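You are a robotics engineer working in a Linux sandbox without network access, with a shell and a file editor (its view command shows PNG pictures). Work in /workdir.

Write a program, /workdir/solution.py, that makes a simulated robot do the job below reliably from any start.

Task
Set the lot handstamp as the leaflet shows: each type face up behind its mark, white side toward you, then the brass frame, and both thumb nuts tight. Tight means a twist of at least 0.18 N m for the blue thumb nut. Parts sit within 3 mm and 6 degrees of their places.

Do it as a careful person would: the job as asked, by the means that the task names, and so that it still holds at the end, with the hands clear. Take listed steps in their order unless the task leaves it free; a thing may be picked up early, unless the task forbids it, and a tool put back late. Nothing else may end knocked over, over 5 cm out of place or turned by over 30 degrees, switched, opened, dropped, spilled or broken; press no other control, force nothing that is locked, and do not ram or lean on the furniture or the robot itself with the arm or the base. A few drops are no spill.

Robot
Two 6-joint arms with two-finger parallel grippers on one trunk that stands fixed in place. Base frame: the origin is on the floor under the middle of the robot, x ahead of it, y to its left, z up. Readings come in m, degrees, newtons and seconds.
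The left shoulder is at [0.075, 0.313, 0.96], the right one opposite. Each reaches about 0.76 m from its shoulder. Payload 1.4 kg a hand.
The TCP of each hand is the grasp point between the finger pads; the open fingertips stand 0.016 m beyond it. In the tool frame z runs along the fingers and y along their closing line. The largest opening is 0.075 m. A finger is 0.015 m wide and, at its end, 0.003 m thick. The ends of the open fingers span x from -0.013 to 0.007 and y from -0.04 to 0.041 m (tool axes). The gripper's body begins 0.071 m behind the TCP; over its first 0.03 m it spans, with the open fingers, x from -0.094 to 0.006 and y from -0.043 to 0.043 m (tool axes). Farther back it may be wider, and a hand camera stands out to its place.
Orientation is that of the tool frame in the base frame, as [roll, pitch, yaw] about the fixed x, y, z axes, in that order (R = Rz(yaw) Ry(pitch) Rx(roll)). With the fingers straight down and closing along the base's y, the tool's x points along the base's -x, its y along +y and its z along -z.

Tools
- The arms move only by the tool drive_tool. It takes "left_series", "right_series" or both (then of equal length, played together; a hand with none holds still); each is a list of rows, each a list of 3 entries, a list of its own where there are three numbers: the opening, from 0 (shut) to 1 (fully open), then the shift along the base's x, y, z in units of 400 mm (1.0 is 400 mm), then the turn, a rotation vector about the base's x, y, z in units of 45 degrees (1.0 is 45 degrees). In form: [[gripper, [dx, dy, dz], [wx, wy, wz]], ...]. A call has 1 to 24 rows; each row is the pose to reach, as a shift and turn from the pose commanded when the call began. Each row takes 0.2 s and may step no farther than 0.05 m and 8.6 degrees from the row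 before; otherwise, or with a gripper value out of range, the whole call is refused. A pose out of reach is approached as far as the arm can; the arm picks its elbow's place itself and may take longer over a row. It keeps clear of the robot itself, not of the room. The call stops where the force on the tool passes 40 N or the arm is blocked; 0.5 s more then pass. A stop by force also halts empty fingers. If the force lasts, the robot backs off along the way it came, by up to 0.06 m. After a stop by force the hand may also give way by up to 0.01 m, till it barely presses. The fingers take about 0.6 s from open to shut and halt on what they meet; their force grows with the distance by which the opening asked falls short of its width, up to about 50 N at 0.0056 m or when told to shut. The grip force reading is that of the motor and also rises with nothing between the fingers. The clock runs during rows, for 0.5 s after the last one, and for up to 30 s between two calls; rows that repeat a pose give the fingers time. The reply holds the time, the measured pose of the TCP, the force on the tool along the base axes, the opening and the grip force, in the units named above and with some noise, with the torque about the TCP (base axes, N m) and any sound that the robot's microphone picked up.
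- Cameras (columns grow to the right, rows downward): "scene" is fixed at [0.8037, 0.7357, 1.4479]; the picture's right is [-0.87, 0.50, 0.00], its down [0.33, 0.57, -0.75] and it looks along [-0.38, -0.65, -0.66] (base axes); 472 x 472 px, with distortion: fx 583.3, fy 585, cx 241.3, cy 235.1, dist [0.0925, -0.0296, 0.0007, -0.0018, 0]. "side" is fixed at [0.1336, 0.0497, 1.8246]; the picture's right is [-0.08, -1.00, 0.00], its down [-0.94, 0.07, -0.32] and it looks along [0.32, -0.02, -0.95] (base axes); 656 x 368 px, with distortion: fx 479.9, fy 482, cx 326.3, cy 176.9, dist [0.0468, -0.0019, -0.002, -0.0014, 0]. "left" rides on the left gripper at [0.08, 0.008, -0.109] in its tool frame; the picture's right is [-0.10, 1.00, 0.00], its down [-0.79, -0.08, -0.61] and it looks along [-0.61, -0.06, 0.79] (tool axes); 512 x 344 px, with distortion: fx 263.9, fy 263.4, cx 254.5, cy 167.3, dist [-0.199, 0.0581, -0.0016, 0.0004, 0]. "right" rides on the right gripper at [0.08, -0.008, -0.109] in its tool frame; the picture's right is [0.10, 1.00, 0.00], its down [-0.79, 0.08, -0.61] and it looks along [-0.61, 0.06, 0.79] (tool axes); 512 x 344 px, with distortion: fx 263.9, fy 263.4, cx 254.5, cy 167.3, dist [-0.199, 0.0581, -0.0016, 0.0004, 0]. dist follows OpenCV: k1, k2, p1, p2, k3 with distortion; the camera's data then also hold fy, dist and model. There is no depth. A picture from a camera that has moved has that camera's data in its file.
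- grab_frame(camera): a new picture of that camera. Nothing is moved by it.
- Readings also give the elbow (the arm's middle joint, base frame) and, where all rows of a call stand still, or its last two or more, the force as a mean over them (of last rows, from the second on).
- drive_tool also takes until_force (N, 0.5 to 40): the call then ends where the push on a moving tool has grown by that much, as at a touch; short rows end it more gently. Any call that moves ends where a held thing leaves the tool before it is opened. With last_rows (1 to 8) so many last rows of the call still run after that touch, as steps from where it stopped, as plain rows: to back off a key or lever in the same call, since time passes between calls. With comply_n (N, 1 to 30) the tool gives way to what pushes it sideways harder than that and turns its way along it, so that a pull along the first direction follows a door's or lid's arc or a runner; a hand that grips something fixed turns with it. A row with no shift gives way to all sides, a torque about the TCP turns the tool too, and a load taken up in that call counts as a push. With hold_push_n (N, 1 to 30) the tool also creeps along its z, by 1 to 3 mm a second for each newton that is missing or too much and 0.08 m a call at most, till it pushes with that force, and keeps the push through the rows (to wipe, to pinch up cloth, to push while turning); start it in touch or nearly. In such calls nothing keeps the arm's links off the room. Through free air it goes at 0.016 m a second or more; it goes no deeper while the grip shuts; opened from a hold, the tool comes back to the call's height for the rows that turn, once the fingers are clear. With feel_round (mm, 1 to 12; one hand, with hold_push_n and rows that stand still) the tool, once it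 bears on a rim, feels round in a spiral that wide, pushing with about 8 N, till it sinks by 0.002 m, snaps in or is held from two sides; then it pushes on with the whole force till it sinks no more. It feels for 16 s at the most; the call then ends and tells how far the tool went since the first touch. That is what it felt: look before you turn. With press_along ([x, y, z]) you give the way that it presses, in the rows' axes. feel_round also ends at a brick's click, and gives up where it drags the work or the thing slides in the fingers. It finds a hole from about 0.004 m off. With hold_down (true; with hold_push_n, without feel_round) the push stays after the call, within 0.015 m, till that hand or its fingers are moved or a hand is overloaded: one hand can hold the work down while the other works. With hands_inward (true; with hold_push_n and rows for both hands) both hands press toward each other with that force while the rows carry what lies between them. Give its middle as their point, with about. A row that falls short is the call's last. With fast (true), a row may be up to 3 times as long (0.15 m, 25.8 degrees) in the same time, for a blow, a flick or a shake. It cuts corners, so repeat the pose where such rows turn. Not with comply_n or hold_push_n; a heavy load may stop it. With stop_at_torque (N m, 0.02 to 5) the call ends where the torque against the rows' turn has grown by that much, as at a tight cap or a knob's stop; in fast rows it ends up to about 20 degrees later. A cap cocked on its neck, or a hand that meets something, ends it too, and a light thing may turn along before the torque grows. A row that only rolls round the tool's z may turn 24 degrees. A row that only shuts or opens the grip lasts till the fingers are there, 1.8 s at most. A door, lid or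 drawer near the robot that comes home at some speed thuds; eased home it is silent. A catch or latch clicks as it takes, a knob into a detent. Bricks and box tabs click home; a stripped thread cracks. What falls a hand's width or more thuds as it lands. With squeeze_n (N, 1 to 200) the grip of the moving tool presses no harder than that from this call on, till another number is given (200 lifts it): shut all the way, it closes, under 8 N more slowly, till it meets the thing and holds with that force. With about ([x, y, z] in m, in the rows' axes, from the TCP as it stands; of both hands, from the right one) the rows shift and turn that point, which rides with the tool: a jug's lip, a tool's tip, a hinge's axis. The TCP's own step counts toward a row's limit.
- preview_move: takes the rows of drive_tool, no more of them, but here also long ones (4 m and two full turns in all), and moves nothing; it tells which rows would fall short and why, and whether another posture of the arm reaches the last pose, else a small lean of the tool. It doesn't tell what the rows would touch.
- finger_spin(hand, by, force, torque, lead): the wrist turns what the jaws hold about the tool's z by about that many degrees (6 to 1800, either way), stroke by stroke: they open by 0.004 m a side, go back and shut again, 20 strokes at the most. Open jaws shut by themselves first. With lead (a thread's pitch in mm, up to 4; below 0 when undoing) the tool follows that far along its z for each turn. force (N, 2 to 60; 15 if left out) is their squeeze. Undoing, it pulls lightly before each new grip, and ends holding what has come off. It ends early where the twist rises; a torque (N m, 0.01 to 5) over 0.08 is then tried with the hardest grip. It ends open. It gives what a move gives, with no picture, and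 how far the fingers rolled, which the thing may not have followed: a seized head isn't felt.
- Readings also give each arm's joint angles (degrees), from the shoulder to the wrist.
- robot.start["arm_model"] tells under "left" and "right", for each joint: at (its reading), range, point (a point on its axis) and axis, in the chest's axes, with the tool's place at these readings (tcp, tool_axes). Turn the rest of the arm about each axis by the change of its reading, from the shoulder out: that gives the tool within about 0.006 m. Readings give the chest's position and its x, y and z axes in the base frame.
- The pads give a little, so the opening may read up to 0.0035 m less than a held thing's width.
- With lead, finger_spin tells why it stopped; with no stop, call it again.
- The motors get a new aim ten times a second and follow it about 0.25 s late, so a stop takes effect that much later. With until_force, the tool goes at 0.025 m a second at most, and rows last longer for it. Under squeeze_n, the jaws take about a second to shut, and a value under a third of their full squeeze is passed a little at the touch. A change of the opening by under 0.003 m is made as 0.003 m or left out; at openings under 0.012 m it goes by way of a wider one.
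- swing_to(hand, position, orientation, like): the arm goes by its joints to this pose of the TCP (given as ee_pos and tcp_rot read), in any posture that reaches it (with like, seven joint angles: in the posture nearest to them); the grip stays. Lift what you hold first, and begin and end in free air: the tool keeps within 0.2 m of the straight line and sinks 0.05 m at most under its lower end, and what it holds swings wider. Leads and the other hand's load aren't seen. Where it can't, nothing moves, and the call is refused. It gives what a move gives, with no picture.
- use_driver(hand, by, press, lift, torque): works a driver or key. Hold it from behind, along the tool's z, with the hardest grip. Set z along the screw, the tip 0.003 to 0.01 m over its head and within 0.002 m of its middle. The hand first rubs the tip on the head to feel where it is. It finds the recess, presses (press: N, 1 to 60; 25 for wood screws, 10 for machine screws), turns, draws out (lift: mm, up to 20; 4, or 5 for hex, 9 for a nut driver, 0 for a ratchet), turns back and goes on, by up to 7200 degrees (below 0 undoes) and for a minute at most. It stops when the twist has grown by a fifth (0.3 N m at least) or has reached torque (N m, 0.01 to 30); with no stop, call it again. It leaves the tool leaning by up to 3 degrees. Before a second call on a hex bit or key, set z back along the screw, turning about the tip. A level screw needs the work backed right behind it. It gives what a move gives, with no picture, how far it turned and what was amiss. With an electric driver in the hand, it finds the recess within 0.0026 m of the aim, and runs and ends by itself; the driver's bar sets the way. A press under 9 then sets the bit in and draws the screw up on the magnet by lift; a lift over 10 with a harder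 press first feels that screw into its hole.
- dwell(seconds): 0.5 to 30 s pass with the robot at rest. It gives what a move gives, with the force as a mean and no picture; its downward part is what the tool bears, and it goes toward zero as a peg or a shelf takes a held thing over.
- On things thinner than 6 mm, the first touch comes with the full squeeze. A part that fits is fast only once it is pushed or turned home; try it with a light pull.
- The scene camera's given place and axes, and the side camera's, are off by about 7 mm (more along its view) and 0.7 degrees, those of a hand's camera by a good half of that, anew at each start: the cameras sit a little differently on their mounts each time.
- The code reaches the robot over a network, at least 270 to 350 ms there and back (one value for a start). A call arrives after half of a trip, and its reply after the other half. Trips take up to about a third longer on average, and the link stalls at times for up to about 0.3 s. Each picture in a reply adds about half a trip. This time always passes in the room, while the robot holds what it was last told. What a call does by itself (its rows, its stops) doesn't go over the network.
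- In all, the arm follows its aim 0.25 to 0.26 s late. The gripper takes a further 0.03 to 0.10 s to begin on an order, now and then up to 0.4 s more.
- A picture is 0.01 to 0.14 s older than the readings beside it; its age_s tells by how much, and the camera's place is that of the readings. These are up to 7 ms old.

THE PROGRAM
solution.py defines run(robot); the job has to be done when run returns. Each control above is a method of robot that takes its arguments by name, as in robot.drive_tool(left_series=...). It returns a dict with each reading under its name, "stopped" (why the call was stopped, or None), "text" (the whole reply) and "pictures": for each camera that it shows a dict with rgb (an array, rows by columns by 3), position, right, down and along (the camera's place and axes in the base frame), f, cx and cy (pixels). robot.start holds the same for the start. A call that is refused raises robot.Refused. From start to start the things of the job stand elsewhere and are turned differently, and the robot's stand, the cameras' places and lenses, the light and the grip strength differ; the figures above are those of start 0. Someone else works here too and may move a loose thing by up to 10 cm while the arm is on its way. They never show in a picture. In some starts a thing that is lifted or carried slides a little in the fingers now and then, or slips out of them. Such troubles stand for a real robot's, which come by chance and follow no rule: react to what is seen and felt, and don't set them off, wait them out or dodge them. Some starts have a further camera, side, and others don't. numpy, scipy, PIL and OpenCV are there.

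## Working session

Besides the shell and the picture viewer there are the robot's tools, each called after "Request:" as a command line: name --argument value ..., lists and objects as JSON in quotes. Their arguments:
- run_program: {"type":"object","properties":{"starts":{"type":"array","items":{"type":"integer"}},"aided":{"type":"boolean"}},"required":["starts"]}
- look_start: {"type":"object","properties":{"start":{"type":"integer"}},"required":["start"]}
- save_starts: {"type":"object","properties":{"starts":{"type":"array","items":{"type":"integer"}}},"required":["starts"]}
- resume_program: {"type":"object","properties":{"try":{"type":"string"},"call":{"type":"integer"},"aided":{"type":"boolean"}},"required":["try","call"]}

Start 0 reads:
clock: 0.0
left_ee_pos: [0.2322, 0.4981, 0.9773]
left_tcp_rot: [179.7, -0.5, -179.9]
left_contact_force: [0.0, 0.9, 0.6]
left_wrist_torque: [0.01, -0.01, 0.0]
left_opening: 0.075
left_finger_force: 0.1
left_joint angles: [-42.2, 4.8, 0.0, 100.3, 75.1, 90.6, -42.2]
left_elbow: [0.0909, 0.3279, 1.2231]
right_ee_pos: [0.3608, -0.4726, 0.9446]
right_tcp_rot: [-179.1, 0.3, 179.9]
right_contact_force: [-0.4, 0.0, 0.5]
right_wrist_torque: [0.0, 0.0, -0.03]
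right_opening: 0.075
right_finger_force: 0.0
right_joint angles: [-26.3, 24.9, 0.0, 82.1, 72.3, 90.7, -26.2]
right_elbow: [0.1769, -0.358, 1.2001]
chest position: [-0.0001, 0.0, 0.96]
chest axes: [[1.0, -0.0002, 0.0], [0.0002, 1.0, 0.0], [0.0, 0.0, 1.0]]
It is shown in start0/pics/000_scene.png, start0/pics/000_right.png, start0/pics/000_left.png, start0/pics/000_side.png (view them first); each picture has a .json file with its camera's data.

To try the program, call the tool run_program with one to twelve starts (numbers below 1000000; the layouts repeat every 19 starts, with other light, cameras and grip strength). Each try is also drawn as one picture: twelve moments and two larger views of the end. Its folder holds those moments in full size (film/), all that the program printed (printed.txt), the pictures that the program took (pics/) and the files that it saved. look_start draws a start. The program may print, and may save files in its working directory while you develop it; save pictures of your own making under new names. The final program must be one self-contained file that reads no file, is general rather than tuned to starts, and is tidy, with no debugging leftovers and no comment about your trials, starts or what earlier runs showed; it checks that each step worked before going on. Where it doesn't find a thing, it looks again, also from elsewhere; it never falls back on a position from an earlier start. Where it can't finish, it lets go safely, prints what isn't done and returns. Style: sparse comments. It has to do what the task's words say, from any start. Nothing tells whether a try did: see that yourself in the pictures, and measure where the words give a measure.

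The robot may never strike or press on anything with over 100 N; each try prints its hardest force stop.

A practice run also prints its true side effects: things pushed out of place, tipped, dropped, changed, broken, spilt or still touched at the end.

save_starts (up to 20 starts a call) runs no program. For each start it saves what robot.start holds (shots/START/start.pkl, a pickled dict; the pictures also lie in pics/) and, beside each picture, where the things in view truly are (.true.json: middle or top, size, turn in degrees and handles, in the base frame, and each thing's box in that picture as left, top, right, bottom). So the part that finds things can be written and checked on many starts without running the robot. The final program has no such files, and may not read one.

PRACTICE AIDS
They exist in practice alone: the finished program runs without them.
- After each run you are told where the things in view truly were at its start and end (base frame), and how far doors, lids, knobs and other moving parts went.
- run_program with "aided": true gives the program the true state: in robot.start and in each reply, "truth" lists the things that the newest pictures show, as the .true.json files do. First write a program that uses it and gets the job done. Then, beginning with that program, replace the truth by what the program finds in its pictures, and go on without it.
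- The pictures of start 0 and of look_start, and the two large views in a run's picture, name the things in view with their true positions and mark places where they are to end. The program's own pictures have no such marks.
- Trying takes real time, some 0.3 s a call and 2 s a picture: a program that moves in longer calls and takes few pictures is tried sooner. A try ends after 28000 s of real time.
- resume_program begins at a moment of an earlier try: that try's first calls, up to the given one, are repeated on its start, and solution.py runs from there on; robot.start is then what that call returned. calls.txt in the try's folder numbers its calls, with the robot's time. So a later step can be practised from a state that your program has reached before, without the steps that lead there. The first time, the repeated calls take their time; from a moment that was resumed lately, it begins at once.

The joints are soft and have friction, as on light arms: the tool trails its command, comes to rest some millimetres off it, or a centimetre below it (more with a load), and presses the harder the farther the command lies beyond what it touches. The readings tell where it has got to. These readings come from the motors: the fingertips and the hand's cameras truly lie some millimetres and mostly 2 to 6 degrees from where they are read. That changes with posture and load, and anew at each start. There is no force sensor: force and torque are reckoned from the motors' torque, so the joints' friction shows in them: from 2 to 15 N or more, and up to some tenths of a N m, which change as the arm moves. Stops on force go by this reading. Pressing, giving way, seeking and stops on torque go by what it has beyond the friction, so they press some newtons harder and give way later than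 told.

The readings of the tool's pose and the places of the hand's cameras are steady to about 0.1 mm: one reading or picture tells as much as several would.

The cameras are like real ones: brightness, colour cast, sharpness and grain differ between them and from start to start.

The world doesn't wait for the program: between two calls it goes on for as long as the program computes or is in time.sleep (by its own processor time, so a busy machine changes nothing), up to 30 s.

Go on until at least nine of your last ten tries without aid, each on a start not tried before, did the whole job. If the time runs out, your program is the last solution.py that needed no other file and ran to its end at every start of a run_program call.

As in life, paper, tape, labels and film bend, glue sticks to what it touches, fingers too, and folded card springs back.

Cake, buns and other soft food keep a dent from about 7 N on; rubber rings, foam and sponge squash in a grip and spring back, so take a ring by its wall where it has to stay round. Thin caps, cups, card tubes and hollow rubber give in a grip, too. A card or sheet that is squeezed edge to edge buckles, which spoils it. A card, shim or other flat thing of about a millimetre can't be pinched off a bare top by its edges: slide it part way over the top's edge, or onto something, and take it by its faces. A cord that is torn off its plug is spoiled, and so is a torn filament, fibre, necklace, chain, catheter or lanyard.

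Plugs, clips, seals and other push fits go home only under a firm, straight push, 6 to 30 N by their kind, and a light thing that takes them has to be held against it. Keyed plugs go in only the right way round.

```bash
cd /workdir; ls -laR . | head -50; cat start0/pics/*.json; nproc; python3 -V; pip list 2>/dev/null
```

```text
.:
total 16
drwxr-xr-x  4 agent agent 4096 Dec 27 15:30 .
drwxr-xr-x 22 root  root  4096 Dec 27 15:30 ..
drwxr-xr-x  2 agent agent 4096 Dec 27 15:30 pics
drwxr-xr-x  3 agent agent 4096 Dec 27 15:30 start0

./pics:
total 8
drwxr-xr-x 2 agent agent 4096 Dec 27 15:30 .
drwxr-xr-x 4 agent agent 4096 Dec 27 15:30 ..

./start0:
total 12
drwxr-xr-x 3 agent agent 4096 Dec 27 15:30 .
drwxr-xr-x 4 agent agent 4096 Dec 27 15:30 ..
drwxr-xr-x 2 agent agent 4096 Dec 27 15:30 pics

./start0/pics:
total 1196
drwxr-xr-x 2 agent agent   4096 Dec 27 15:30 .
drwxr-xr-x 3 agent agent   4096 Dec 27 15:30 ..
-rw-r--r-- 1 agent agent    276 Jan  1  1970 000_left.json
-rw-r--r-- 1 agent agent 247216 Jan  1  1970 000_left.png
-rw-r--r-- 1 agent agent    277 Jan  1  1970 000_right.json
-rw-r--r-- 1 agent agent 262721 Jan  1  1970 000_right.png
-rw-r--r-- 1 agent agent    277 Jan  1  1970 000_scene.json
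-rw-r--r-- 1 agent agent 330278 Jan  1  1970 000_scene.png
-rw-r--r-- 1 agent agent    278 Jan  1  1970 000_side.json
-rw-r--r-- 1 agent agent 348420 Jan  1  1970 000_side.png
{"position": [0.1522, 0.5053, 1.0875], "right": [0.097, 0.9952, 0.0046], "down": [0.7927, -0.0801, 0.6043], "along": [0.6019, -0.0549, -0.7967], "f": 263.9, "cx": 254.5, "cy": 167.3, "fy": 263.4, "dist": [-0.199, 0.0581, -0.0016, 0.0004, 0], "model": "radial", "age_s": 0.036}{"position": [0.2799, -0.479, 1.0534], "right": [-0.0948, 0.9954, -0.0154], "down": [0.7842, 0.0843, 0.6148], "along": [0.6132, 0.0463, -0.7886], "f": 263.9, "cx": 254.5, "cy": 167.3, "fy": 263.4, "dist": [-0.199, 0.0581, -0.0016, 0.0004, 0], "model": "radial", "age_s": 0.036}{"position": [0.8037, 0.7357, 1.4479], "right": [-0.8662, 0.4996, 0.0], "down": [0.3281, 0.5688, -0.7542], "along": [-0.3768, -0.6533, -0.6566], "f": 583.3, "cx": 241.3, "cy": 235.1, "fy": 585.0, "dist": [0.0925, -0.0296, 0.0007, -0.0018, 0], "model": "radial", "age_s": 0.096}{"position": [0.1336, 0.0497, 1.8246], "right": [-0.0751, -0.9972, 0.0], "down": [-0.9446, 0.0711, -0.3204], "along": [0.3195, -0.0241, -0.9473], "f": 479.9, "cx": 326.3, "cy": 176.9, "fy": 482.0, "dist": [0.0468, -0.0019, -0.002, -0.0014, 0], "model": "radial", "age_s": 0.101}2
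Python 3.13.15
```

View /workdir/start0/pics/000_scene.png

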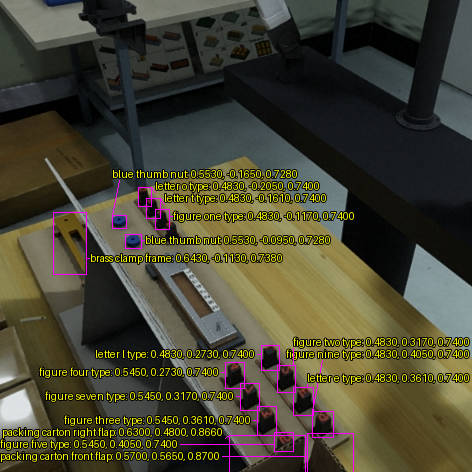

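View /workdir/start0/pics/000_right.png

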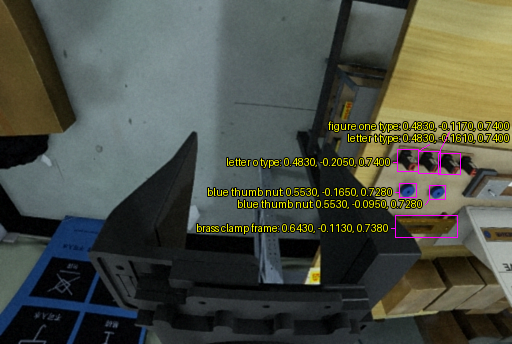

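View /workdir/start0/pics/000_left.png

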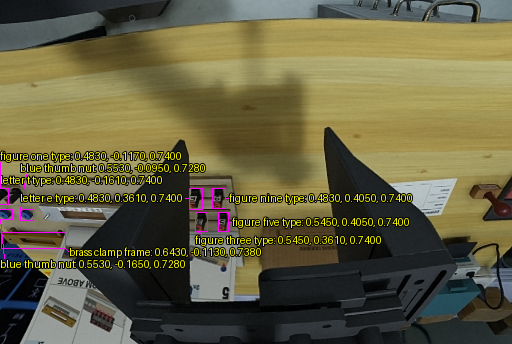

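View /workdir/start0/pics/000_side.png

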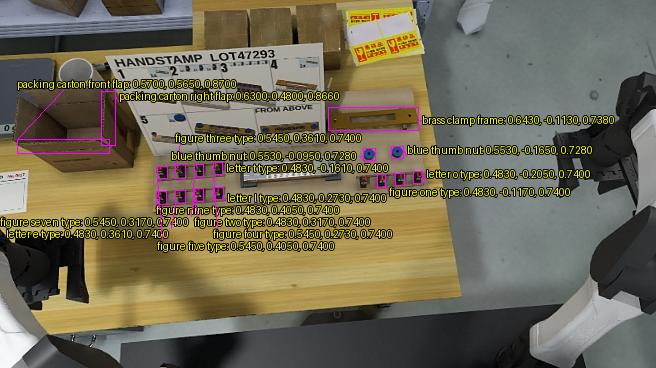

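Request:
save_starts --starts '[0,1,2,3,4,5,6,7,8,9,10,11,12,13,14,15,16,17,18]'

```text
shots/0: start.pkl, pics/000_scene.true.json, pics/000_right.true.json, pics/000_left.true.json, pics/000_side.true.json
shots/1: start.pkl, pics/000_scene.true.json, pics/000_right.true.json, pics/000_left.true.json, pics/000_side.true.json
shots/2: start.pkl, pics/000_scene.true.json, pics/000_right.true.json, pics/000_left.true.json, pics/000_side.true.json
shots/3: start.pkl, pics/000_scene.true.json, pics/000_right.true.json, pics/000_left.true.json, pics/000_side.true.json
shots/4: start.pkl, pics/000_scene.true.json, pics/000_right.true.json, pics/000_left.true.json, pics/000_side.true.json
shots/5: start.pkl, pics/000_scene.true.json, pics/000_right.true.json, pics/000_left.true.json, pics/000_side.true.json
shots/6: start.pkl, pics/000_scene.true.json, pics/000_right.true.json, pics/000_left.true.json, pics/000_side.true.json
shots/7: start.pkl, pics/000_scene.true.json, pics/000_right.true.json, pics/000_left.true.json, pics/000_side.true.json
shots/8: start.pkl, pics/000_scene.true.json, pics/000_right.true.json, pics/000_left.true.json, pics/000_side.true.json
shots/9: start.pkl, pics/000_scene.true.json, pics/000_right.true.json, pics/000_left.true.json, pics/000_side.true.json
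shots/10: start.pkl, pics/000_scene.true.json, pics/000_right.true.json, pics/000_left.true.json, pics/000_side.true.json
shots/11: start.pkl, pics/000_scene.true.json, pics/000_right.true.json, pics/000_left.true.json, pics/000_side.true.json
shots/12: start.pkl, pics/000_scene.true.json, pics/000_right.true.json, pics/000_left.true.json, pics/000_side.true.json
shots/13: start.pkl, pics/000_scene.true.json, pics/000_right.true.json, pics/000_left.true.json, pics/000_side.true.json
shots/14: start.pkl, pics/000_scene.true.json, pics/000_right.true.json, pics/000_left.true.json, pics/000_side.true.json
shots/15: start.pkl, pics/000_scene.true.json, pics/000_right.true.json, pics/000_left.true.json, pics/000_side.true.json
shots/16: start.pkl, pics/000_scene.true.json, pics/000_right.true.json, pics/000_left.true.json, pics/000_side.true.json
shots/17: start.pkl, pics/000_scene.true.json, pics/000_right.true.json, pics/000_left.true.json, pics/000_side.true.json
shots/18: start.pkl, pics/000_scene.true.json, pics/000_right.true.json, pics/000_left.true.json, pics/000_side.true.json
```

Request:
look_start --start 1

```text
clock: 0.0
left_ee_pos: [0.3677, 0.4692, 0.9452]
left_tcp_rot: [179.1, 0.4, -179.8]
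left_contact_force: [-0.3, -1.0, -0.9]
left_wrist_torque: [0.01, 0.0, 0.01]
left_opening: 0.075
left_finger_force: 0.0
left_joint angles: [-25.4, 25.9, 0.0, 80.6, 72.8, 90.7, -25.2]
left_elbow: [0.1819, 0.3578, 1.1969]
right_ee_pos: [0.2783, -0.575, 0.9466]
right_tcp_rot: [-179.1, 0.0, 179.7]
right_contact_force: [-0.5, -0.2, -0.3]
right_wrist_torque: [-0.06, 0.02, 0.03]
right_opening: 0.075
right_finger_force: 0.0
right_joint angles: [-46.0, 23.6, 0.0, 83.6, 72.1, 90.7, -45.8]
right_elbow: [0.147, -0.39, 1.202]
chest position: [0.0, 0.0, 0.9599]
chest axes: [[1.0, -0.0002, 0.0], [0.0002, 1.0, 0.0], [0.0, 0.0, 1.0]]
pictures: runs/002_start1/pics/000_scene.png, runs/002_start1/pics/000_right.png, runs/002_start1/pics/000_left.png, runs/002_start1/pics/000_side.png
```

```bash
cd /workdir; ls shots/0 shots/0/pics; cat shots/0/pics/000_side.true.json; echo; cat shots/0/pics/000_scene.true.json | head -50; python3 -c "
import pickle
s=pickle.load(open('shots/0/start.pkl','rb'))
for k,v in s.items():
    if k=='pictures':
        for c,p in v.items(): print(c,{a:(b if a!='rgb' else b.shape) for a,b in p.items()})
    else: print(k,repr(v))
"; python3 -c "import cv2, scipy, numpy, PIL; print(cv2.__version__, scipy.__version__, numpy.__version__, PIL.__version__)"; ls $(python3 -c "import numpy,os;print(os.path.dirname(os.path.dirname(numpy.__file__)))"); which gcc g++; free -g
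```

```text
shots/0:
pics
start.pkl

shots/0/pics:
000_left.json
000_left.png
000_left.true.json
000_right.json
000_right.png
000_right.true.json
000_scene.json
000_scene.png
000_scene.true.json
000_side.json
000_side.png
000_side.true.json
{"time_s": 0.0, "things": [{"name": "figure nine type", "centre": [0.483, 0.405, 0.74], "size": [0.014, 0.024, 0.036], "yaw": -90.0, "tilt": 0, "foot_top_z": [0.722, 0.758], "box": [156, 191, 166, 204]}, {"name": "figure two type", "centre": [0.483, 0.317, 0.74], "size": [0.014, 0.024, 0.036], "yaw": -90.0, "tilt": 0, "foot_top_z": [0.722, 0.758], "box": [194, 188, 203, 201]}, {"name": "letter l type", "centre": [0.483, 0.273, 0.74], "size": [0.014, 0.024, 0.036], "yaw": -90.0, "tilt": 0, "foot_top_z": [0.722, 0.757], "box": [213, 187, 223, 199]}, {"name": "figure three type", "centre": [0.545, 0.361, 0.74], "size": [0.014, 0.024, 0.036], "yaw": -90.0, "tilt": 0, "foot_top_z": [0.722, 0.758], "box": [175, 164, 185, 178]}, {"name": "figure seven type", "centre": [0.545, 0.317, 0.74], "size": [0.014, 0.024, 0.036], "yaw": -90.0, "tilt": 0, "foot_top_z": [0.722, 0.757], "box": [194, 164, 203, 176]}, {"name": "figure four type", "centre": [0.545, 0.273, 0.74], "size": [0.014, 0.024, 0.036], "yaw": -90.0, "tilt": 0, "foot_top_z": [0.722, 0.757], "box": [213, 162, 222, 174]}, {"name": "letter t type", "centre": [0.483, -0.161, 0.74], "size": [0.014, 0.024, 0.036], "yaw": -90.0, "tilt": 0, "foot_top_z": [0.722, 0.757], "box": [395, 173, 404, 185]}, {"name": "letter o type", "centre": [0.483, -0.205, 0.74], "size": [0.014, 0.024, 0.036], "yaw": -90.0, "tilt": 0, "foot_top_z": [0.722, 0.758], "box": [413, 171, 422, 183]}, {"name": "brass clamp frame", "centre": [0.643, -0.113, 0.738], "size": [0.221, 0.04, 0.008], "yaw": -90.0, "tilt": 0, "foot_top_z":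 [0.734, 0.742], "box": [328, 107, 418, 130]}, {"name": "blue thumb nut", "centre": [0.553, -0.095, 0.728], "size": [0.027, 0.027, 0.013], "yaw": -90.0, "tilt": 0, "foot_top_z": [0.722, 0.735], "box": [363, 148, 375, 160]}, {"name": "blue thumb nut", "centre": [0.553, -0.165, 0.728], "size": [0.027, 0.027, 0.013], "yaw": -90.0, "tilt": 0, "foot_top_z": [0.722, 0.735], "box": [391, 146, 403, 158]}, {"name": "packing carton front flap", "centre": [0.57, 0.565, 0.87], "handles": [[0.568, 0.565, 0.892]], "moves": "turns", "axis": [0.0, -1.0, 0.0], "pivot": [0.573, 0.565, 0.842], "now": 6.0, "shut_open": [-90.0, 60.0], "box": [17, 139, 109, 153]}, {"name": "letter e type", "centre": [0.483, 0.361, 0.74], "size": [0.014, 0.024, 0.036], "yaw": -90.0, "tilt": 0, "foot_top_z": [0.722, 0.757], "box": [175, 190, 185, 203]}, {"name": "figure five type", "centre": [0.545, 0.405, 0.74], "size": [0.014, 0.024, 0.036], "yaw": -90.0, "tilt": 0, "foot_top_z": [0.722, 0.758], "box": [157, 166, 167, 178]}, {"name": "packing carton right flap", "centre": [0.63, 0.48, 0.866], "handles": [[0.63, 0.478, 0.888]], "moves": "turns", "axis": [1.0, 0.0, 0.0], "pivot": [0.63, 0.483, 0.837], "now": 5.0, "shut_open": [-90.0, 60.0], "box": [101, 91, 115, 145]}, {"name": "figure one type", "centre": [0.483, -0.117, 0.74], "size": [0.014, 0.024, 0.036], "yaw": -90.0, "tilt": 0, "foot_top_z": [0.722, 0.757], "box": [377, 174, 385, 187]}]}
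{"time_s": 0.0, "things": [{"name": "figure nine type", "centre": [0.483, 0.405, 0.74], "size": [0.014, 0.024, 0.036], "yaw": -90.0, "tilt": 0, "foot_top_z": [0.722, 0.758], "box": [312, 411, 333, 437]}, {"name": "figure two type", "centre": [0.483, 0.317, 0.74], "size": [0.014, 0.024, 0.036], "yaw": -90.0, "tilt": 0, "foot_top_z": [0.722, 0.758], "box": [277, 365, 295, 392]}, {"name": "letter l type", "centre": [0.483, 0.273, 0.74], "size": [0.014, 0.024, 0.036], "yaw": -90.0, "tilt": 0, "foot_top_z": [0.722, 0.757], "box": [261, 345, 279, 370]}, {"name": "figure three type", "centre": [0.545, 0.361, 0.74], "size": [0.014, 0.024, 0.036], "yaw": -90.0, "tilt": 0, "foot_top_z": [0.722, 0.758], "box": [257, 406, 276, 435]}, {"name": "figure seven type", "centre": [0.545, 0.317, 0.74], "size": [0.014, 0.024, 0.036], "yaw": -90.0, "tilt": 0, "foot_top_z": [0.722, 0.757], "box": [240, 383, 259, 410]}, {"name": "figure four type", "centre": [0.545, 0.273, 0.74], "size": [0.014, 0.024, 0.036], "yaw": -90.0, "tilt": 0, "foot_top_z": [0.722, 0.757], "box": [225, 362, 244, 388]}, {"name": "letter t type", "centre": [0.483, -0.161, 0.74], "size": [0.014, 0.024, 0.036], "yaw": -90.0, "tilt": 0, "foot_top_z": [0.722, 0.757], "box": [146, 198, 160, 218]}, {"name": "letter o type", "centre": [0.483, -0.205, 0.74], "size": [0.014, 0.024, 0.036], "yaw": -90.0, "tilt": 0, "foot_top_z": [0.722, 0.758], "box": [138, 187, 151, 206]}, {"name": "brass clamp frame", "centre": [0.643, -0.113, 0.738], "size": [0.221, 0.04, 0.008], "yaw": -90.0, "tilt": 0, "foot_top_z": [0.734, 0.742], "box": [53, 212, 86, 274]}, {"name": "blue thumb nut", "centre": [0.553, -0.095, 0.728], "size": [0.027, 0.027, 0.013], "yaw": -90.0, "tilt": 0, "foot_top_z": [0.722, 0.735], "box": [125, 234, 141, 248]}, {"name": "blue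 thumb nut", "centre": [0.553, -0.165, 0.728], "size": [0.027, 0.027, 0.013], "yaw": -90.0, "tilt": 0, "foot_top_z": [0.722, 0.735], "box": [112, 215, 126, 228]}, {"name": "packing carton front flap", "centre": [0.57, 0.565, 0.87], "handles": [[0.568, 0.565, 0.892]], "moves": "turns", "axis": [0.0, -1.0, 0.0], "pivot": [0.573, 0.565, 0.842], "now": 6.0, "shut_open": [-90.0, 60.0], "box": [307, 433, 353, 479]}, {"name": "letter e type", "centre": [0.483, 0.361, 0.74], "size": [0.014, 0.024, 0.036], "yaw": -90.0, "tilt": 0, "foot_top_z": [0.722, 0.757], "box": [293, 387, 313, 415]}, {"name": "figure five type", "centre": [0.545, 0.405, 0.74], "size": [0.014, 0.024, 0.036], "yaw": -90.0, "tilt": 0, "foot_top_z": [0.722, 0.758], "box": [274, 432, 293, 451]}, {"name": "packing carton right flap", "centre": [0.63, 0.48, 0.866], "handles": [[0.63, 0.478, 0.888]], "moves": "turns", "axis": [1.0, 0.0, 0.0], "pivot": [0.63, 0.483, 0.837], "now": 5.0, "shut_open": [-90.0, 60.0], "box": [229, 435, 305, 478]}, {"name": "figure one type", "centre": [0.483, -0.117, 0.74], "size": [0.014, 0.024, 0.036], "yaw": -90.0, "tilt": 0, "foot_top_z": [0.722, 0.757], "box": [155, 209, 169, 229]}]}stopped None
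text 'clock: 0.0\nleft_ee_pos: [0.2322, 0.4981, 0.9773]\nleft_tcp_rot: [179.7, -0.5, -179.9]\nleft_contact_force: [0.0, 0.9, 0.6]\nleft_wrist_torque: [0.01, -0.01, 0.0]\nleft_opening: 0.075\nleft_finger_force: 0.1\nleft_joint angles: [-42.2, 4.8, 0.0, 100.3, 75.1, 90.6, -42.2]\nleft_elbow: [0.0909, 0.3279, 1.2231]\nright_ee_pos: [0.3608, -0.4726, 0.9446]\nright_tcp_rot: [-179.1, 0.3, 179.9]\nright_contact_force: [-0.4, 0.0, 0.5]\nright_wrist_torque: [0.0, 0.0, -0.03]\nright_opening: 0.075\nright_finger_force: 0.0\nright_joint angles: [-26.3, 24.9, 0.0, 82.1, 72.3, 90.7, -26.2]\nright_elbow: [0.1769, -0.358, 1.2001]\nchest position: [-0.0001, 0.0, 0.96]\nchest axes: [[1.0, -0.0002, 0.0], [0.0002, 1.0, 0.0], [0.0, 0.0, 1.0]]'
clock 0.0
left_ee_pos [0.2322, 0.4981, 0.9773]
left_tcp_rot [179.7, -0.5, -179.9]
left_contact_force [0.0, 0.9, 0.6]
left_wrist_torque [0.01, -0.01, 0.0]
left_opening 0.075
left_finger_force 0.1
left_joint angles [-42.2, 4.8, 0.0, 100.3, 75.1, 90.6, -42.2]
left_elbow [0.0909, 0.3279, 1.2231]
right_ee_pos [0.3608, -0.4726, 0.9446]
right_tcp_rot [-179.1, 0.3, 179.9]
right_contact_force [-0.4, 0.0, 0.5]
right_wrist_torque [0.0, 0.0, -0.03]
right_opening 0.075
right_finger_force 0.0
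right_joint angles [-26.3, 24.9, 0.0, 82.1, 72.3, 90.7, -26.2]
right_elbow [0.1769, -0.358, 1.2001]
chest position [-0.0001, 0.0, 0.96]
chest axes [[1.0, -0.0002, 0.0], [0.0002, 1.0, 0.0], [0.0, 0.0, 1.0]]
scene {'position': array([0.8037, 0.7357, 1.4479]), 'right': array([-0.8662,  0.4996,  0.    ]), 'down': array([ 0.3281,  0.5688, -0.7542]), 'along': array([-0.3768, -0.6533, -0.6566]), 'f': 583.3, 'cx': 241.3, 'cy': 235.1, 'fy': 585.0, 'dist': array([ 0.0925, -0.0296,  0.0007, -0.0018,  0.    ]), 'model': 'radial', 'age_s': 0.096, 'rgb': (472, 472, 3)}
right {'position': array([ 0.2799, -0.479 ,  1.0534]), 'right': array([-0.0948,  0.9954, -0.0154]), 'down': array([0.7842, 0.0843, 0.6148]), 'along': array([ 0.6132,  0.0463, -0.7886]), 'f': 263.9, 'cx': 254.5, 'cy': 167.3, 'fy': 263.4, 'dist': array([-0.199 ,  0.0581, -0.0016,  0.0004,  0.    ]), 'model': 'radial', 'age_s': 0.036, 'rgb': (344, 512, 3)}
left {'position': array([0.1522, 0.5053, 1.0875]), 'right': array([0.097 , 0.9952, 0.0046]), 'down': array([ 0.7927, -0.0801,  0.6043]), 'along': array([ 0.6019, -0.0549, -0.7967]), 'f': 263.9, 'cx': 254.5, 'cy': 167.3, 'fy': 263.4, 'dist': array([-0.199 ,  0.0581, -0.0016,  0.0004,  0.    ]), 'model': 'radial', 'age_s': 0.036, 'rgb': (344, 512, 3)}
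side {'position': array([0.1336, 0.0497, 1.8246]), 'right': array([-0.0751, -0.9972,  0.    ]), 'down': array([-0.9446,  0.0711, -0.3204]), 'along': array([ 0.3195, -0.0241, -0.9473]), 'f': 479.9, 'cx': 326.3, 'cy': 176.9, 'fy': 482.0, 'dist': array([ 0.0468, -0.0019, -0.002 , -0.0014,  0.    ]), 'model': 'radial', 'age_s': 0.101, 'rgb': (368, 656, 3)}
arm_model {'left': {'at': [-42.25, 4.77, 0.0, 100.32, 75.1, 90.56, -42.17], 'range': [[-148.0, 173.0], [-88.0, 118.0], [0.0, 0.0], [2.0, 175.0], [-88.0, 88.0], [2.0, 178.0], [-118.0, 118.0]], 'point': [[0.06, 0.3, -0.0409], [0.0748, 0.3134, 0.0], [0.0748, 0.3134, 0.0], [0.0911, 0.3282, 0.2631], [0.2778, 0.4977, 0.2572], [0.3068, 0.5241, 0.1831], [0.2772, 0.4978, 0.1479]], 'axis': [[0.0, 0.0, -1.0], [-0.6723, 0.7403, 0.0], [0.0, 0.0, 0.0], [-0.6723, 0.7403, 0.0], [-0.6723, 0.7403, 0.0], [0.7402, 0.6723, -0.0033], [0.009, -0.0049, 0.9999]], 'slides': [False, False, False, False, False, False, False], 'tcp': [0.2321, 0.4983, 0.0173], 'tool_axes': [[-1.0, -0.0014, 0.009], [-0.0014, 1.0, 0.0049], [-0.009, 0.0049, -0.9999]]}, 'right': {'at': [-26.29, 24.88, 0.0, 82.13, 72.34, 90.67, -26.2], 'range': [[-148.0, 173.0], [-88.0, 118.0], [0.0, 0.0], [2.0, 175.0], [-88.0, 88.0], [2.0, 178.0], [-118.0, 118.0]], 'point': [[0.06, -0.3, -0.0409], [0.0779, -0.3088, 0.0], [0.0779, -0.3088, 0.0], [0.1775, -0.358, 0.2395], [0.4033, -0.4696, 0.2252], [0.4395, -0.4875, 0.1517], [0.4042, -0.4705, 0.1159]], 'axis': [[0.0, 0.0, 1.0], [0.443, 0.8965, 0.0], [0.0, 0.0, 0.0], [0.443, 0.8965, 0.0], [0.443, 0.8965, 0.0], [-0.8965, 0.4429, -0.0114], [0.0051, -0.0155, -0.9999]], 'slides': [False, False, False, False, False, False, False], 'tcp': [0.3609, -0.4725, -0.0153], 'tool_axes': [[-1.0, 0.0017, -0.0051], [0.0018, 0.9999, -0.0155], [0.0051, -0.0155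, -0.9999]]}}
4.12.0 1.16.1 2.3.5 12.3.0
OpenGL
PIL
__pycache__
absl
absl_py-2.2.2.dist-info
etils
etils-1.12.0.dist-info
fsspec
fsspec-2024.12.0.dist-info
glfw
glfw-2.10.0.dist-info
importlib_resources
importlib_resources-6.4.4.dist-info
mujoco
mujoco-3.10.0.dist-info
mujoco.libs
numpy
numpy-2.3.5.dist-info
numpy.libs
pillow-12.3.0.dist-info
pillow.libs
pyopengl-3.1.10.dist-info
scipy
scipy-1.16.1.dist-info
scipy.libs
typing_extensions-4.15.0.dist-info
typing_extensions.py
zipp
zipp-3.21.0.dist-info
               total        used        free      shared  buff/cache   available
Mem:               3           0           3           0           0           3
Swap:              0           0           0which: no gcc in (/usr/local/sbin:/usr/local/bin:/usr/sbin:/usr/bin:/sbin:/bin)
which: no g++ in (/usr/local/sbin:/usr/local/bin:/usr/sbin:/usr/bin:/sbin:/bin)
```

```bash
cd /workdir; mkdir -p tmp; cat > tmp/mont.py <<'E'
import pickle, numpy as np, cv2, json, glob
for cam in ['scene','side']:
    ims=[]
    for i in range(19):
        s=pickle.load(open(f'shots/{i}/start.pkl','rb'))
        p=s['pictures'].get(cam)
        if p is None: print(i,'no',cam); continue
        print(i,cam,p['rgb'].shape,p['position'],p['along'],round(p['f']))
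        im=p['rgb'][:,:,::-1].copy()
        cv2.putText(im,str(i),(5,25),0,0.9,(0,255,255),2)
        ims.append(im)
    H=max(i.shape[0] for i in ims);W=max(i.shape[1] for i in ims)
    for k in range(0,len(ims),6):
        M=np.zeros((H*2,W*3,3),np.uint8)
        for j,im in enumerate(ims[k:k+6]):
            M[(j//3)*H:(j//3)*H+im.shape[0],(j%3)*W:(j%3)*W+im.shape[1]]=im
        cv2.imwrite(f'tmp/m_{cam}_{k//6}.png',M)
for i in range(19):
    T={}
    for f in glob.glob(f'shots/{i}/pics/*.true.json'):
        for t in json.load(open(f))['things']:
            T[(t['name'],tuple(t['centre']))]=t
    print('START',i)
    for k in sorted(T): 
        t=T[k]; print('   ',t['name'],t['centre'],t.get('size'),t.get('yaw'),t.get('foot_top_z'))
E
python3 tmp/mont.py > tmp/list.txt; head -120 tmp/list.txt
```

```text
0 scene (472, 472, 3) [0.8037 0.7357 1.4479] [-0.3768 -0.6533 -0.6566] 583
1 scene (472, 472, 3) [ 0.1425 -0.5536  1.6999] [ 0.2641  0.3978 -0.8787] 413
2 scene (472, 472, 3) [0.7633 0.2943 1.5552] [-0.4899 -0.3577 -0.795 ] 421
3 scene (472, 472, 3) [-0.3609 -0.7672  1.5994] [ 0.5978  0.5981 -0.5338] 581
4 scene (472, 472, 3) [ 0.817  -0.2244  1.685 ] [-0.4652  0.1703 -0.8687] 521
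5 scene (472, 472, 3) [-0.0158 -0.4118  1.6691] [ 0.3671  0.3428 -0.8647] 458
6 scene (472, 472, 3) [ 0.3726 -0.6875  1.5867] [ 0.      0.6074 -0.7944] 500
7 scene (472, 472, 3) [ 0.7239 -1.0208  1.6101] [-0.3323  0.689  -0.6441] 631
8 scene (472, 472, 3) [0.6154 0.5424 1.5658] [-0.2963 -0.5051 -0.8106] 439
9 scene (472, 472, 3) [ 0.6517 -0.5447  1.5698] [-0.3489  0.4625 -0.8151] 444
10 scene (472, 472, 3) [0.0541 0.6702 1.3481] [ 0.3394 -0.7407 -0.5798] 549
11 scene (472, 472, 3) [ 0.6523 -0.8702  1.3978] [-0.2718  0.7334 -0.6231] 530
12 scene (472, 472, 3) [ 0.4093 -0.6121  1.6351] [ 0.0448  0.608  -0.7927] 549
13 scene (472, 472, 3) [ 0.1153 -0.4964  1.6888] [ 0.2715  0.4459 -0.8529] 444
14 scene (472, 472, 3) [ 0.0619 -0.4553  1.6465] [ 0.3996  0.5192 -0.7555] 510
15 scene (472, 472, 3) [ 0.7447 -0.4612  1.6242] [-0.3656  0.4184 -0.8314] 464
16 scene (472, 472, 3) [0.059  0.4796 1.6759] [ 0.3373 -0.3631 -0.8686] 454
17 scene (472, 472, 3) [-0.1438 -0.83    1.7709] [ 0.3899  0.6155 -0.6849] 631
18 scene (472, 472, 3) [ 0.3197 -0.5295  1.6495] [ 0.1019  0.5804 -0.8079] 550
0 side (368, 656, 3) [0.1336 0.0497 1.8246] [ 0.3195 -0.0241 -0.9473] 480
1 side (368, 656, 3) [-0.0267 -0.1333  2.1539] [ 0.3407  0.0465 -0.939 ] 503
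2 side (368, 656, 3) [ 0.046  -0.2358  1.7124] [ 0.3378  0.2525 -0.9067] 503
3 side (368, 656, 3) [0.2881 0.0528 1.8849] [ 0.1614 -0.0034 -0.9869] 464
4 side (368, 656, 3) [-0.1213  0.8419  1.1739] [ 0.5066 -0.8027 -0.3146] 503
5 side (368, 656, 3) [ 0.7601 -0.1992  2.1089] [-0.2951  0.1121 -0.9489] 503
6 side (368, 656, 3) [-0.1153  0.9537  1.5477] [ 0.3411 -0.7817 -0.5221] 503
7 side (368, 656, 3) [-0.422   1.4077  1.5258] [ 0.4686 -0.7963 -0.3824] 503
8 side (368, 656, 3) [0.0362 0.7772 1.0768] [ 0.4889 -0.8193 -0.2995] 503
9 side (368, 656, 3) [-0.0768 -0.7665  1.1216] [ 0.5251  0.7852 -0.328 ] 503
10 side (368, 656, 3) [ 0.6029 -0.5933  1.4799] [-0.3053  0.5445 -0.7812] 417
11 side (368, 656, 3) [ 0.1562 -0.1463  1.8176] [ 0.2227  0.1529 -0.9628] 416
12 side (368, 656, 3) [0.0421 0.4608 1.6354] [ 0.4038 -0.5211 -0.7519] 503
13 side (368, 656, 3) [ 0.6452 -0.2317  2.2028] [-0.178   0.2087 -0.9616] 464
14 side (368, 656, 3) [-0.0147  0.2332  2.1358] [ 0.3193 -0.2091 -0.9243] 503
15 side (368, 656, 3) [-0.5395  0.9618  1.7515] [ 0.5654 -0.6129 -0.552 ] 503
16 side (368, 656, 3) [ 0.5529 -0.0031  1.8797] [-0.1551 -0.0058 -0.9879] 472
17 side (368, 656, 3) [0.0935 0.1972 1.7911] [ 0.2957 -0.2113 -0.9316] 476
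18 side (368, 656, 3) [0.0633 0.4673 1.6491] [ 0.3046 -0.4043 -0.8624] 364
START 0
    blue thumb nut [0.553, -0.165, 0.728] [0.027, 0.027, 0.013] -90.0 [0.722, 0.735]
    blue thumb nut [0.553, -0.095, 0.728] [0.027, 0.027, 0.013] -90.0 [0.722, 0.735]
    brass clamp frame [0.643, -0.113, 0.738] [0.221, 0.04, 0.008] -90.0 [0.734, 0.742]
    figure five type [0.545, 0.405, 0.74] [0.014, 0.024, 0.036] -90.0 [0.722, 0.758]
    figure four type [0.545, 0.273, 0.74] [0.014, 0.024, 0.036] -90.0 [0.722, 0.757]
    figure nine type [0.483, 0.405, 0.74] [0.014, 0.024, 0.036] -90.0 [0.722, 0.758]
    figure one type [0.483, -0.117, 0.74] [0.014, 0.024, 0.036] -90.0 [0.722, 0.757]
    figure seven type [0.545, 0.317, 0.74] [0.014, 0.024, 0.036] -90.0 [0.722, 0.757]
    figure three type [0.545, 0.361, 0.74] [0.014, 0.024, 0.036] -90.0 [0.722, 0.758]
    figure two type [0.483, 0.317, 0.74] [0.014, 0.024, 0.036] -90.0 [0.722, 0.758]
    letter e type [0.483, 0.361, 0.74] [0.014, 0.024, 0.036] -90.0 [0.722, 0.757]
    letter l type [0.483, 0.273, 0.74] [0.014, 0.024, 0.036] -90.0 [0.722, 0.757]
    letter o type [0.483, -0.205, 0.74] [0.014, 0.024, 0.036] -90.0 [0.722, 0.758]
    letter t type [0.483, -0.161, 0.74] [0.014, 0.024, 0.036] -90.0 [0.722, 0.757]
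    packing carton front flap [0.57, 0.565, 0.87] None None None
    packing carton right flap [0.63, 0.48, 0.866] None None None
START 1
    blue thumb nut [0.546, -0.281, 0.728] [0.027, 0.027, 0.013] 78.0 [0.722, 0.735]
    blue thumb nut [0.553, -0.365, 0.728] [0.027, 0.027, 0.013] -90.0 [0.722, 0.735]
    brass clamp frame [0.643, -0.313, 0.738] [0.221, 0.04, 0.008] -90.0 [0.734, 0.742]
    dispatch card [0.53, 0.6, 0.71] [0.148, 0.105, 0.0] -87.0 [0.71, 0.71]
    figure four type [0.545, 0.073, 0.74] [0.014, 0.024, 0.036] -90.0 [0.722, 0.757]
    figure nine type [0.483, 0.205, 0.74] [0.014, 0.024, 0.036] -90.0 [0.722, 0.758]
    figure seven type [0.545, 0.117, 0.74] [0.014, 0.024, 0.036] -90.0 [0.722, 0.757]
    figure three type [0.545, 0.161, 0.74] [0.014, 0.024, 0.036] -90.0 [0.722, 0.758]
    figure two type [0.483, 0.117, 0.74] [0.014, 0.024, 0.036] -90.0 [0.722, 0.758]
    letter l type [0.483, 0.073, 0.74] [0.014, 0.024, 0.036] -90.0 [0.722, 0.757]
    letter o type [0.483, -0.405, 0.74] [0.014, 0.024, 0.036] -90.0 [0.722, 0.758]
    letter t type [0.483, -0.361, 0.74] [0.014, 0.024, 0.036] -90.0 [0.722, 0.757]
    packing carton [0.63, 0.365, 0.773] [0.168, 0.118, 0.127] -90.0 [0.71, 0.837]
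    packing carton front flap [0.57, 0.365, 0.87] None None None
    packing carton left flap [0.63, 0.45, 0.866] None None None
    packing carton right flap [0.63, 0.28, 0.866] None None None
START 2
    blue thumb nut [0.444, -0.261, 0.728] [0.027, 0.027, 0.013] -50.0 [0.722, 0.735]
    blue thumb nut [0.453, -0.315, 0.728] [0.027, 0.027, 0.013] -90.0 [0.722, 0.735]
    brass clamp frame [0.543, -0.263, 0.738] [0.221, 0.04, 0.008] -90.0 [0.734, 0.742]
    figure five type [0.445, 0.255, 0.74] [0.014, 0.024, 0.036] -90.0 [0.722, 0.758]
    figure four type [0.445, 0.123, 0.74] [0.014, 0.024, 0.036] -90.0 [0.722, 0.757]
    figure nine type [0.383, 0.255, 0.74] [0.014, 0.024, 0.036] -90.0 [0.722, 0.758]
    figure seven type [0.445, 0.167, 0.74] [0.014, 0.024, 0.036] -90.0 [0.722, 0.757]
    figure three type [0.445, 0.211, 0.74] [0.014, 0.024, 0.036] -90.0 [0.722, 0.758]
    figure two type [0.383, 0.167, 0.74] [0.014, 0.024, 0.036] -90.0 [0.722, 0.758]
    handstamp block [0.428, -0.05, 0.744] [0.225, 0.05, 0.044] -90.0 [0.722, 0.765]
    letter e type [0.383, 0.211, 0.74] [0.014, 0.024, 0.036] -90.0 [0.722, 0.757]
    letter l type [0.383, 0.123, 0.74] [0.014, 0.024, 0.036] -90.0 [0.722, 0.757]
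    letter o type [0.383, -0.355, 0.74] [0.014, 0.024, 0.036] -90.0 [0.722, 0.758]
    letter t type [0.383, -0.311, 0.74] [0.014, 0.024, 0.036] -90.0 [0.722, 0.757]
    packing carton right flap [0.53, 0.33, 0.866] None None None
    stamp leaflet [0.56, 0.068, 0.867] [0.42, 0.136, 0.29] -90.0 [0.722, 1.012]
START 3
    blue thumb nut [0.553, -0.165, 0.728] [0.027, 0.027, 0.013] -90.0 [0.722, 0.735]
    blue thumb nut [0.553, -0.095, 0.728] [0.027, 0.027, 0.013] -90.0 [0.722, 0.735]
    brass clamp frame [0.643, -0.113, 0.738] [0.221, 0.04, 0.008] -90.0 [0.734, 0.742]
    figure five type [0.545, 0.405, 0.74] [0.014, 0.024, 0.036] -90.0 [0.722, 0.758]
    figure four type [0.545, 0.273, 0.74] [0.014, 0.024, 0.036] -90.0 [0.722, 0.757]
    figure nine type [0.483, 0.405, 0.74] [0.014, 0.024, 0.036] -90.0 [0.722, 0.758]
    figure seven type [0.545, 0.317, 0.74] [0.014, 0.024, 0.036] -90.0 [0.722, 0.757]
    figure three type [0.545, 0.361, 0.74] [0.014, 0.024, 0.036] -90.0 [0.722, 0.758]
    figure two type [0.483, 0.317, 0.74] [0.014, 0.024, 0.036] -90.0 [0.722, 0.758]
    letter e type [0.483, 0.361, 0.74] [0.014, 0.024, 0.036] -90.0 [0.722, 0.757]
    letter l type [0.483, 0.273, 0.74] [0.014, 0.024, 0.036] -90.0 [0.722, 0.757]
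    letter o type [0.484, -0.216, 0.74] [0.014, 0.024, 0.036] -27.0 [0.722, 0.758]
    letter t type [0.483, -0.161, 0.74] [0.014, 0.024, 0.036] -90.0 [0.722, 0.757]
    packing carton front flap [0.57, 0.565, 0.87] None None None
    packing carton left flap [0.63, 0.65, 0.866] None None None
    packing carton right flap [0.63, 0.481, 0.866] None None None
START 4
    blue thumb nut [0.453, -0.245, 0.728] [0.027, 0.027, 0.013] -90.0 [0.722, 0.735]
    blue thumb nut [0.472, -0.317, 0.728] [0.027, 0.027, 0.013] 123.0 [0.722, 0.735]
    brass clamp frame [0.543, -0.263, 0.738] [0.221, 0.04, 0.008] -90.0 [0.734, 0.742]
    figure four type [0.451, 0.103, 0.74] [0.014, 0.024, 0.036] 6.0 [0.722, 0.757]
    figure nine type [0.383, 0.255, 0.74] [0.014, 0.024, 0.036] -90.0 [0.722, 0.758]
    figure one type [0.383, -0.267, 0.74] [0.014, 0.024, 0.036] -90.0 [0.722, 0.757]
    figure seven type [0.445, 0.167, 0.74] [0.014, 0.024, 0.036] -90.0 [0.722, 0.757]
    figure three type [0.445, 0.211, 0.74] [0.014, 0.024, 0.036] -90.0 [0.722, 0.758]
    figure two type [0.383, 0.167, 0.74] [0.014, 0.024, 0.036] -90.0 [0.722, 0.758]
    letter f type [0.383, -0.223, 0.74] [0.014, 0.024, 0.036] -90.0 [0.722, 0.757]
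    letter l type [0.383, 0.123, 0.74] [0.014, 0.024, 0.036] -90.0 [0.722, 0.757]
    letter o type [0.383, -0.355, 0.74] [0.014, 0.024, 0.036] -90.0 [0.722, 0.758]
    letter t type [0.383, -0.311, 0.74] [0.014, 0.024, 0.036] -90.0 [0.722, 0.757]
```

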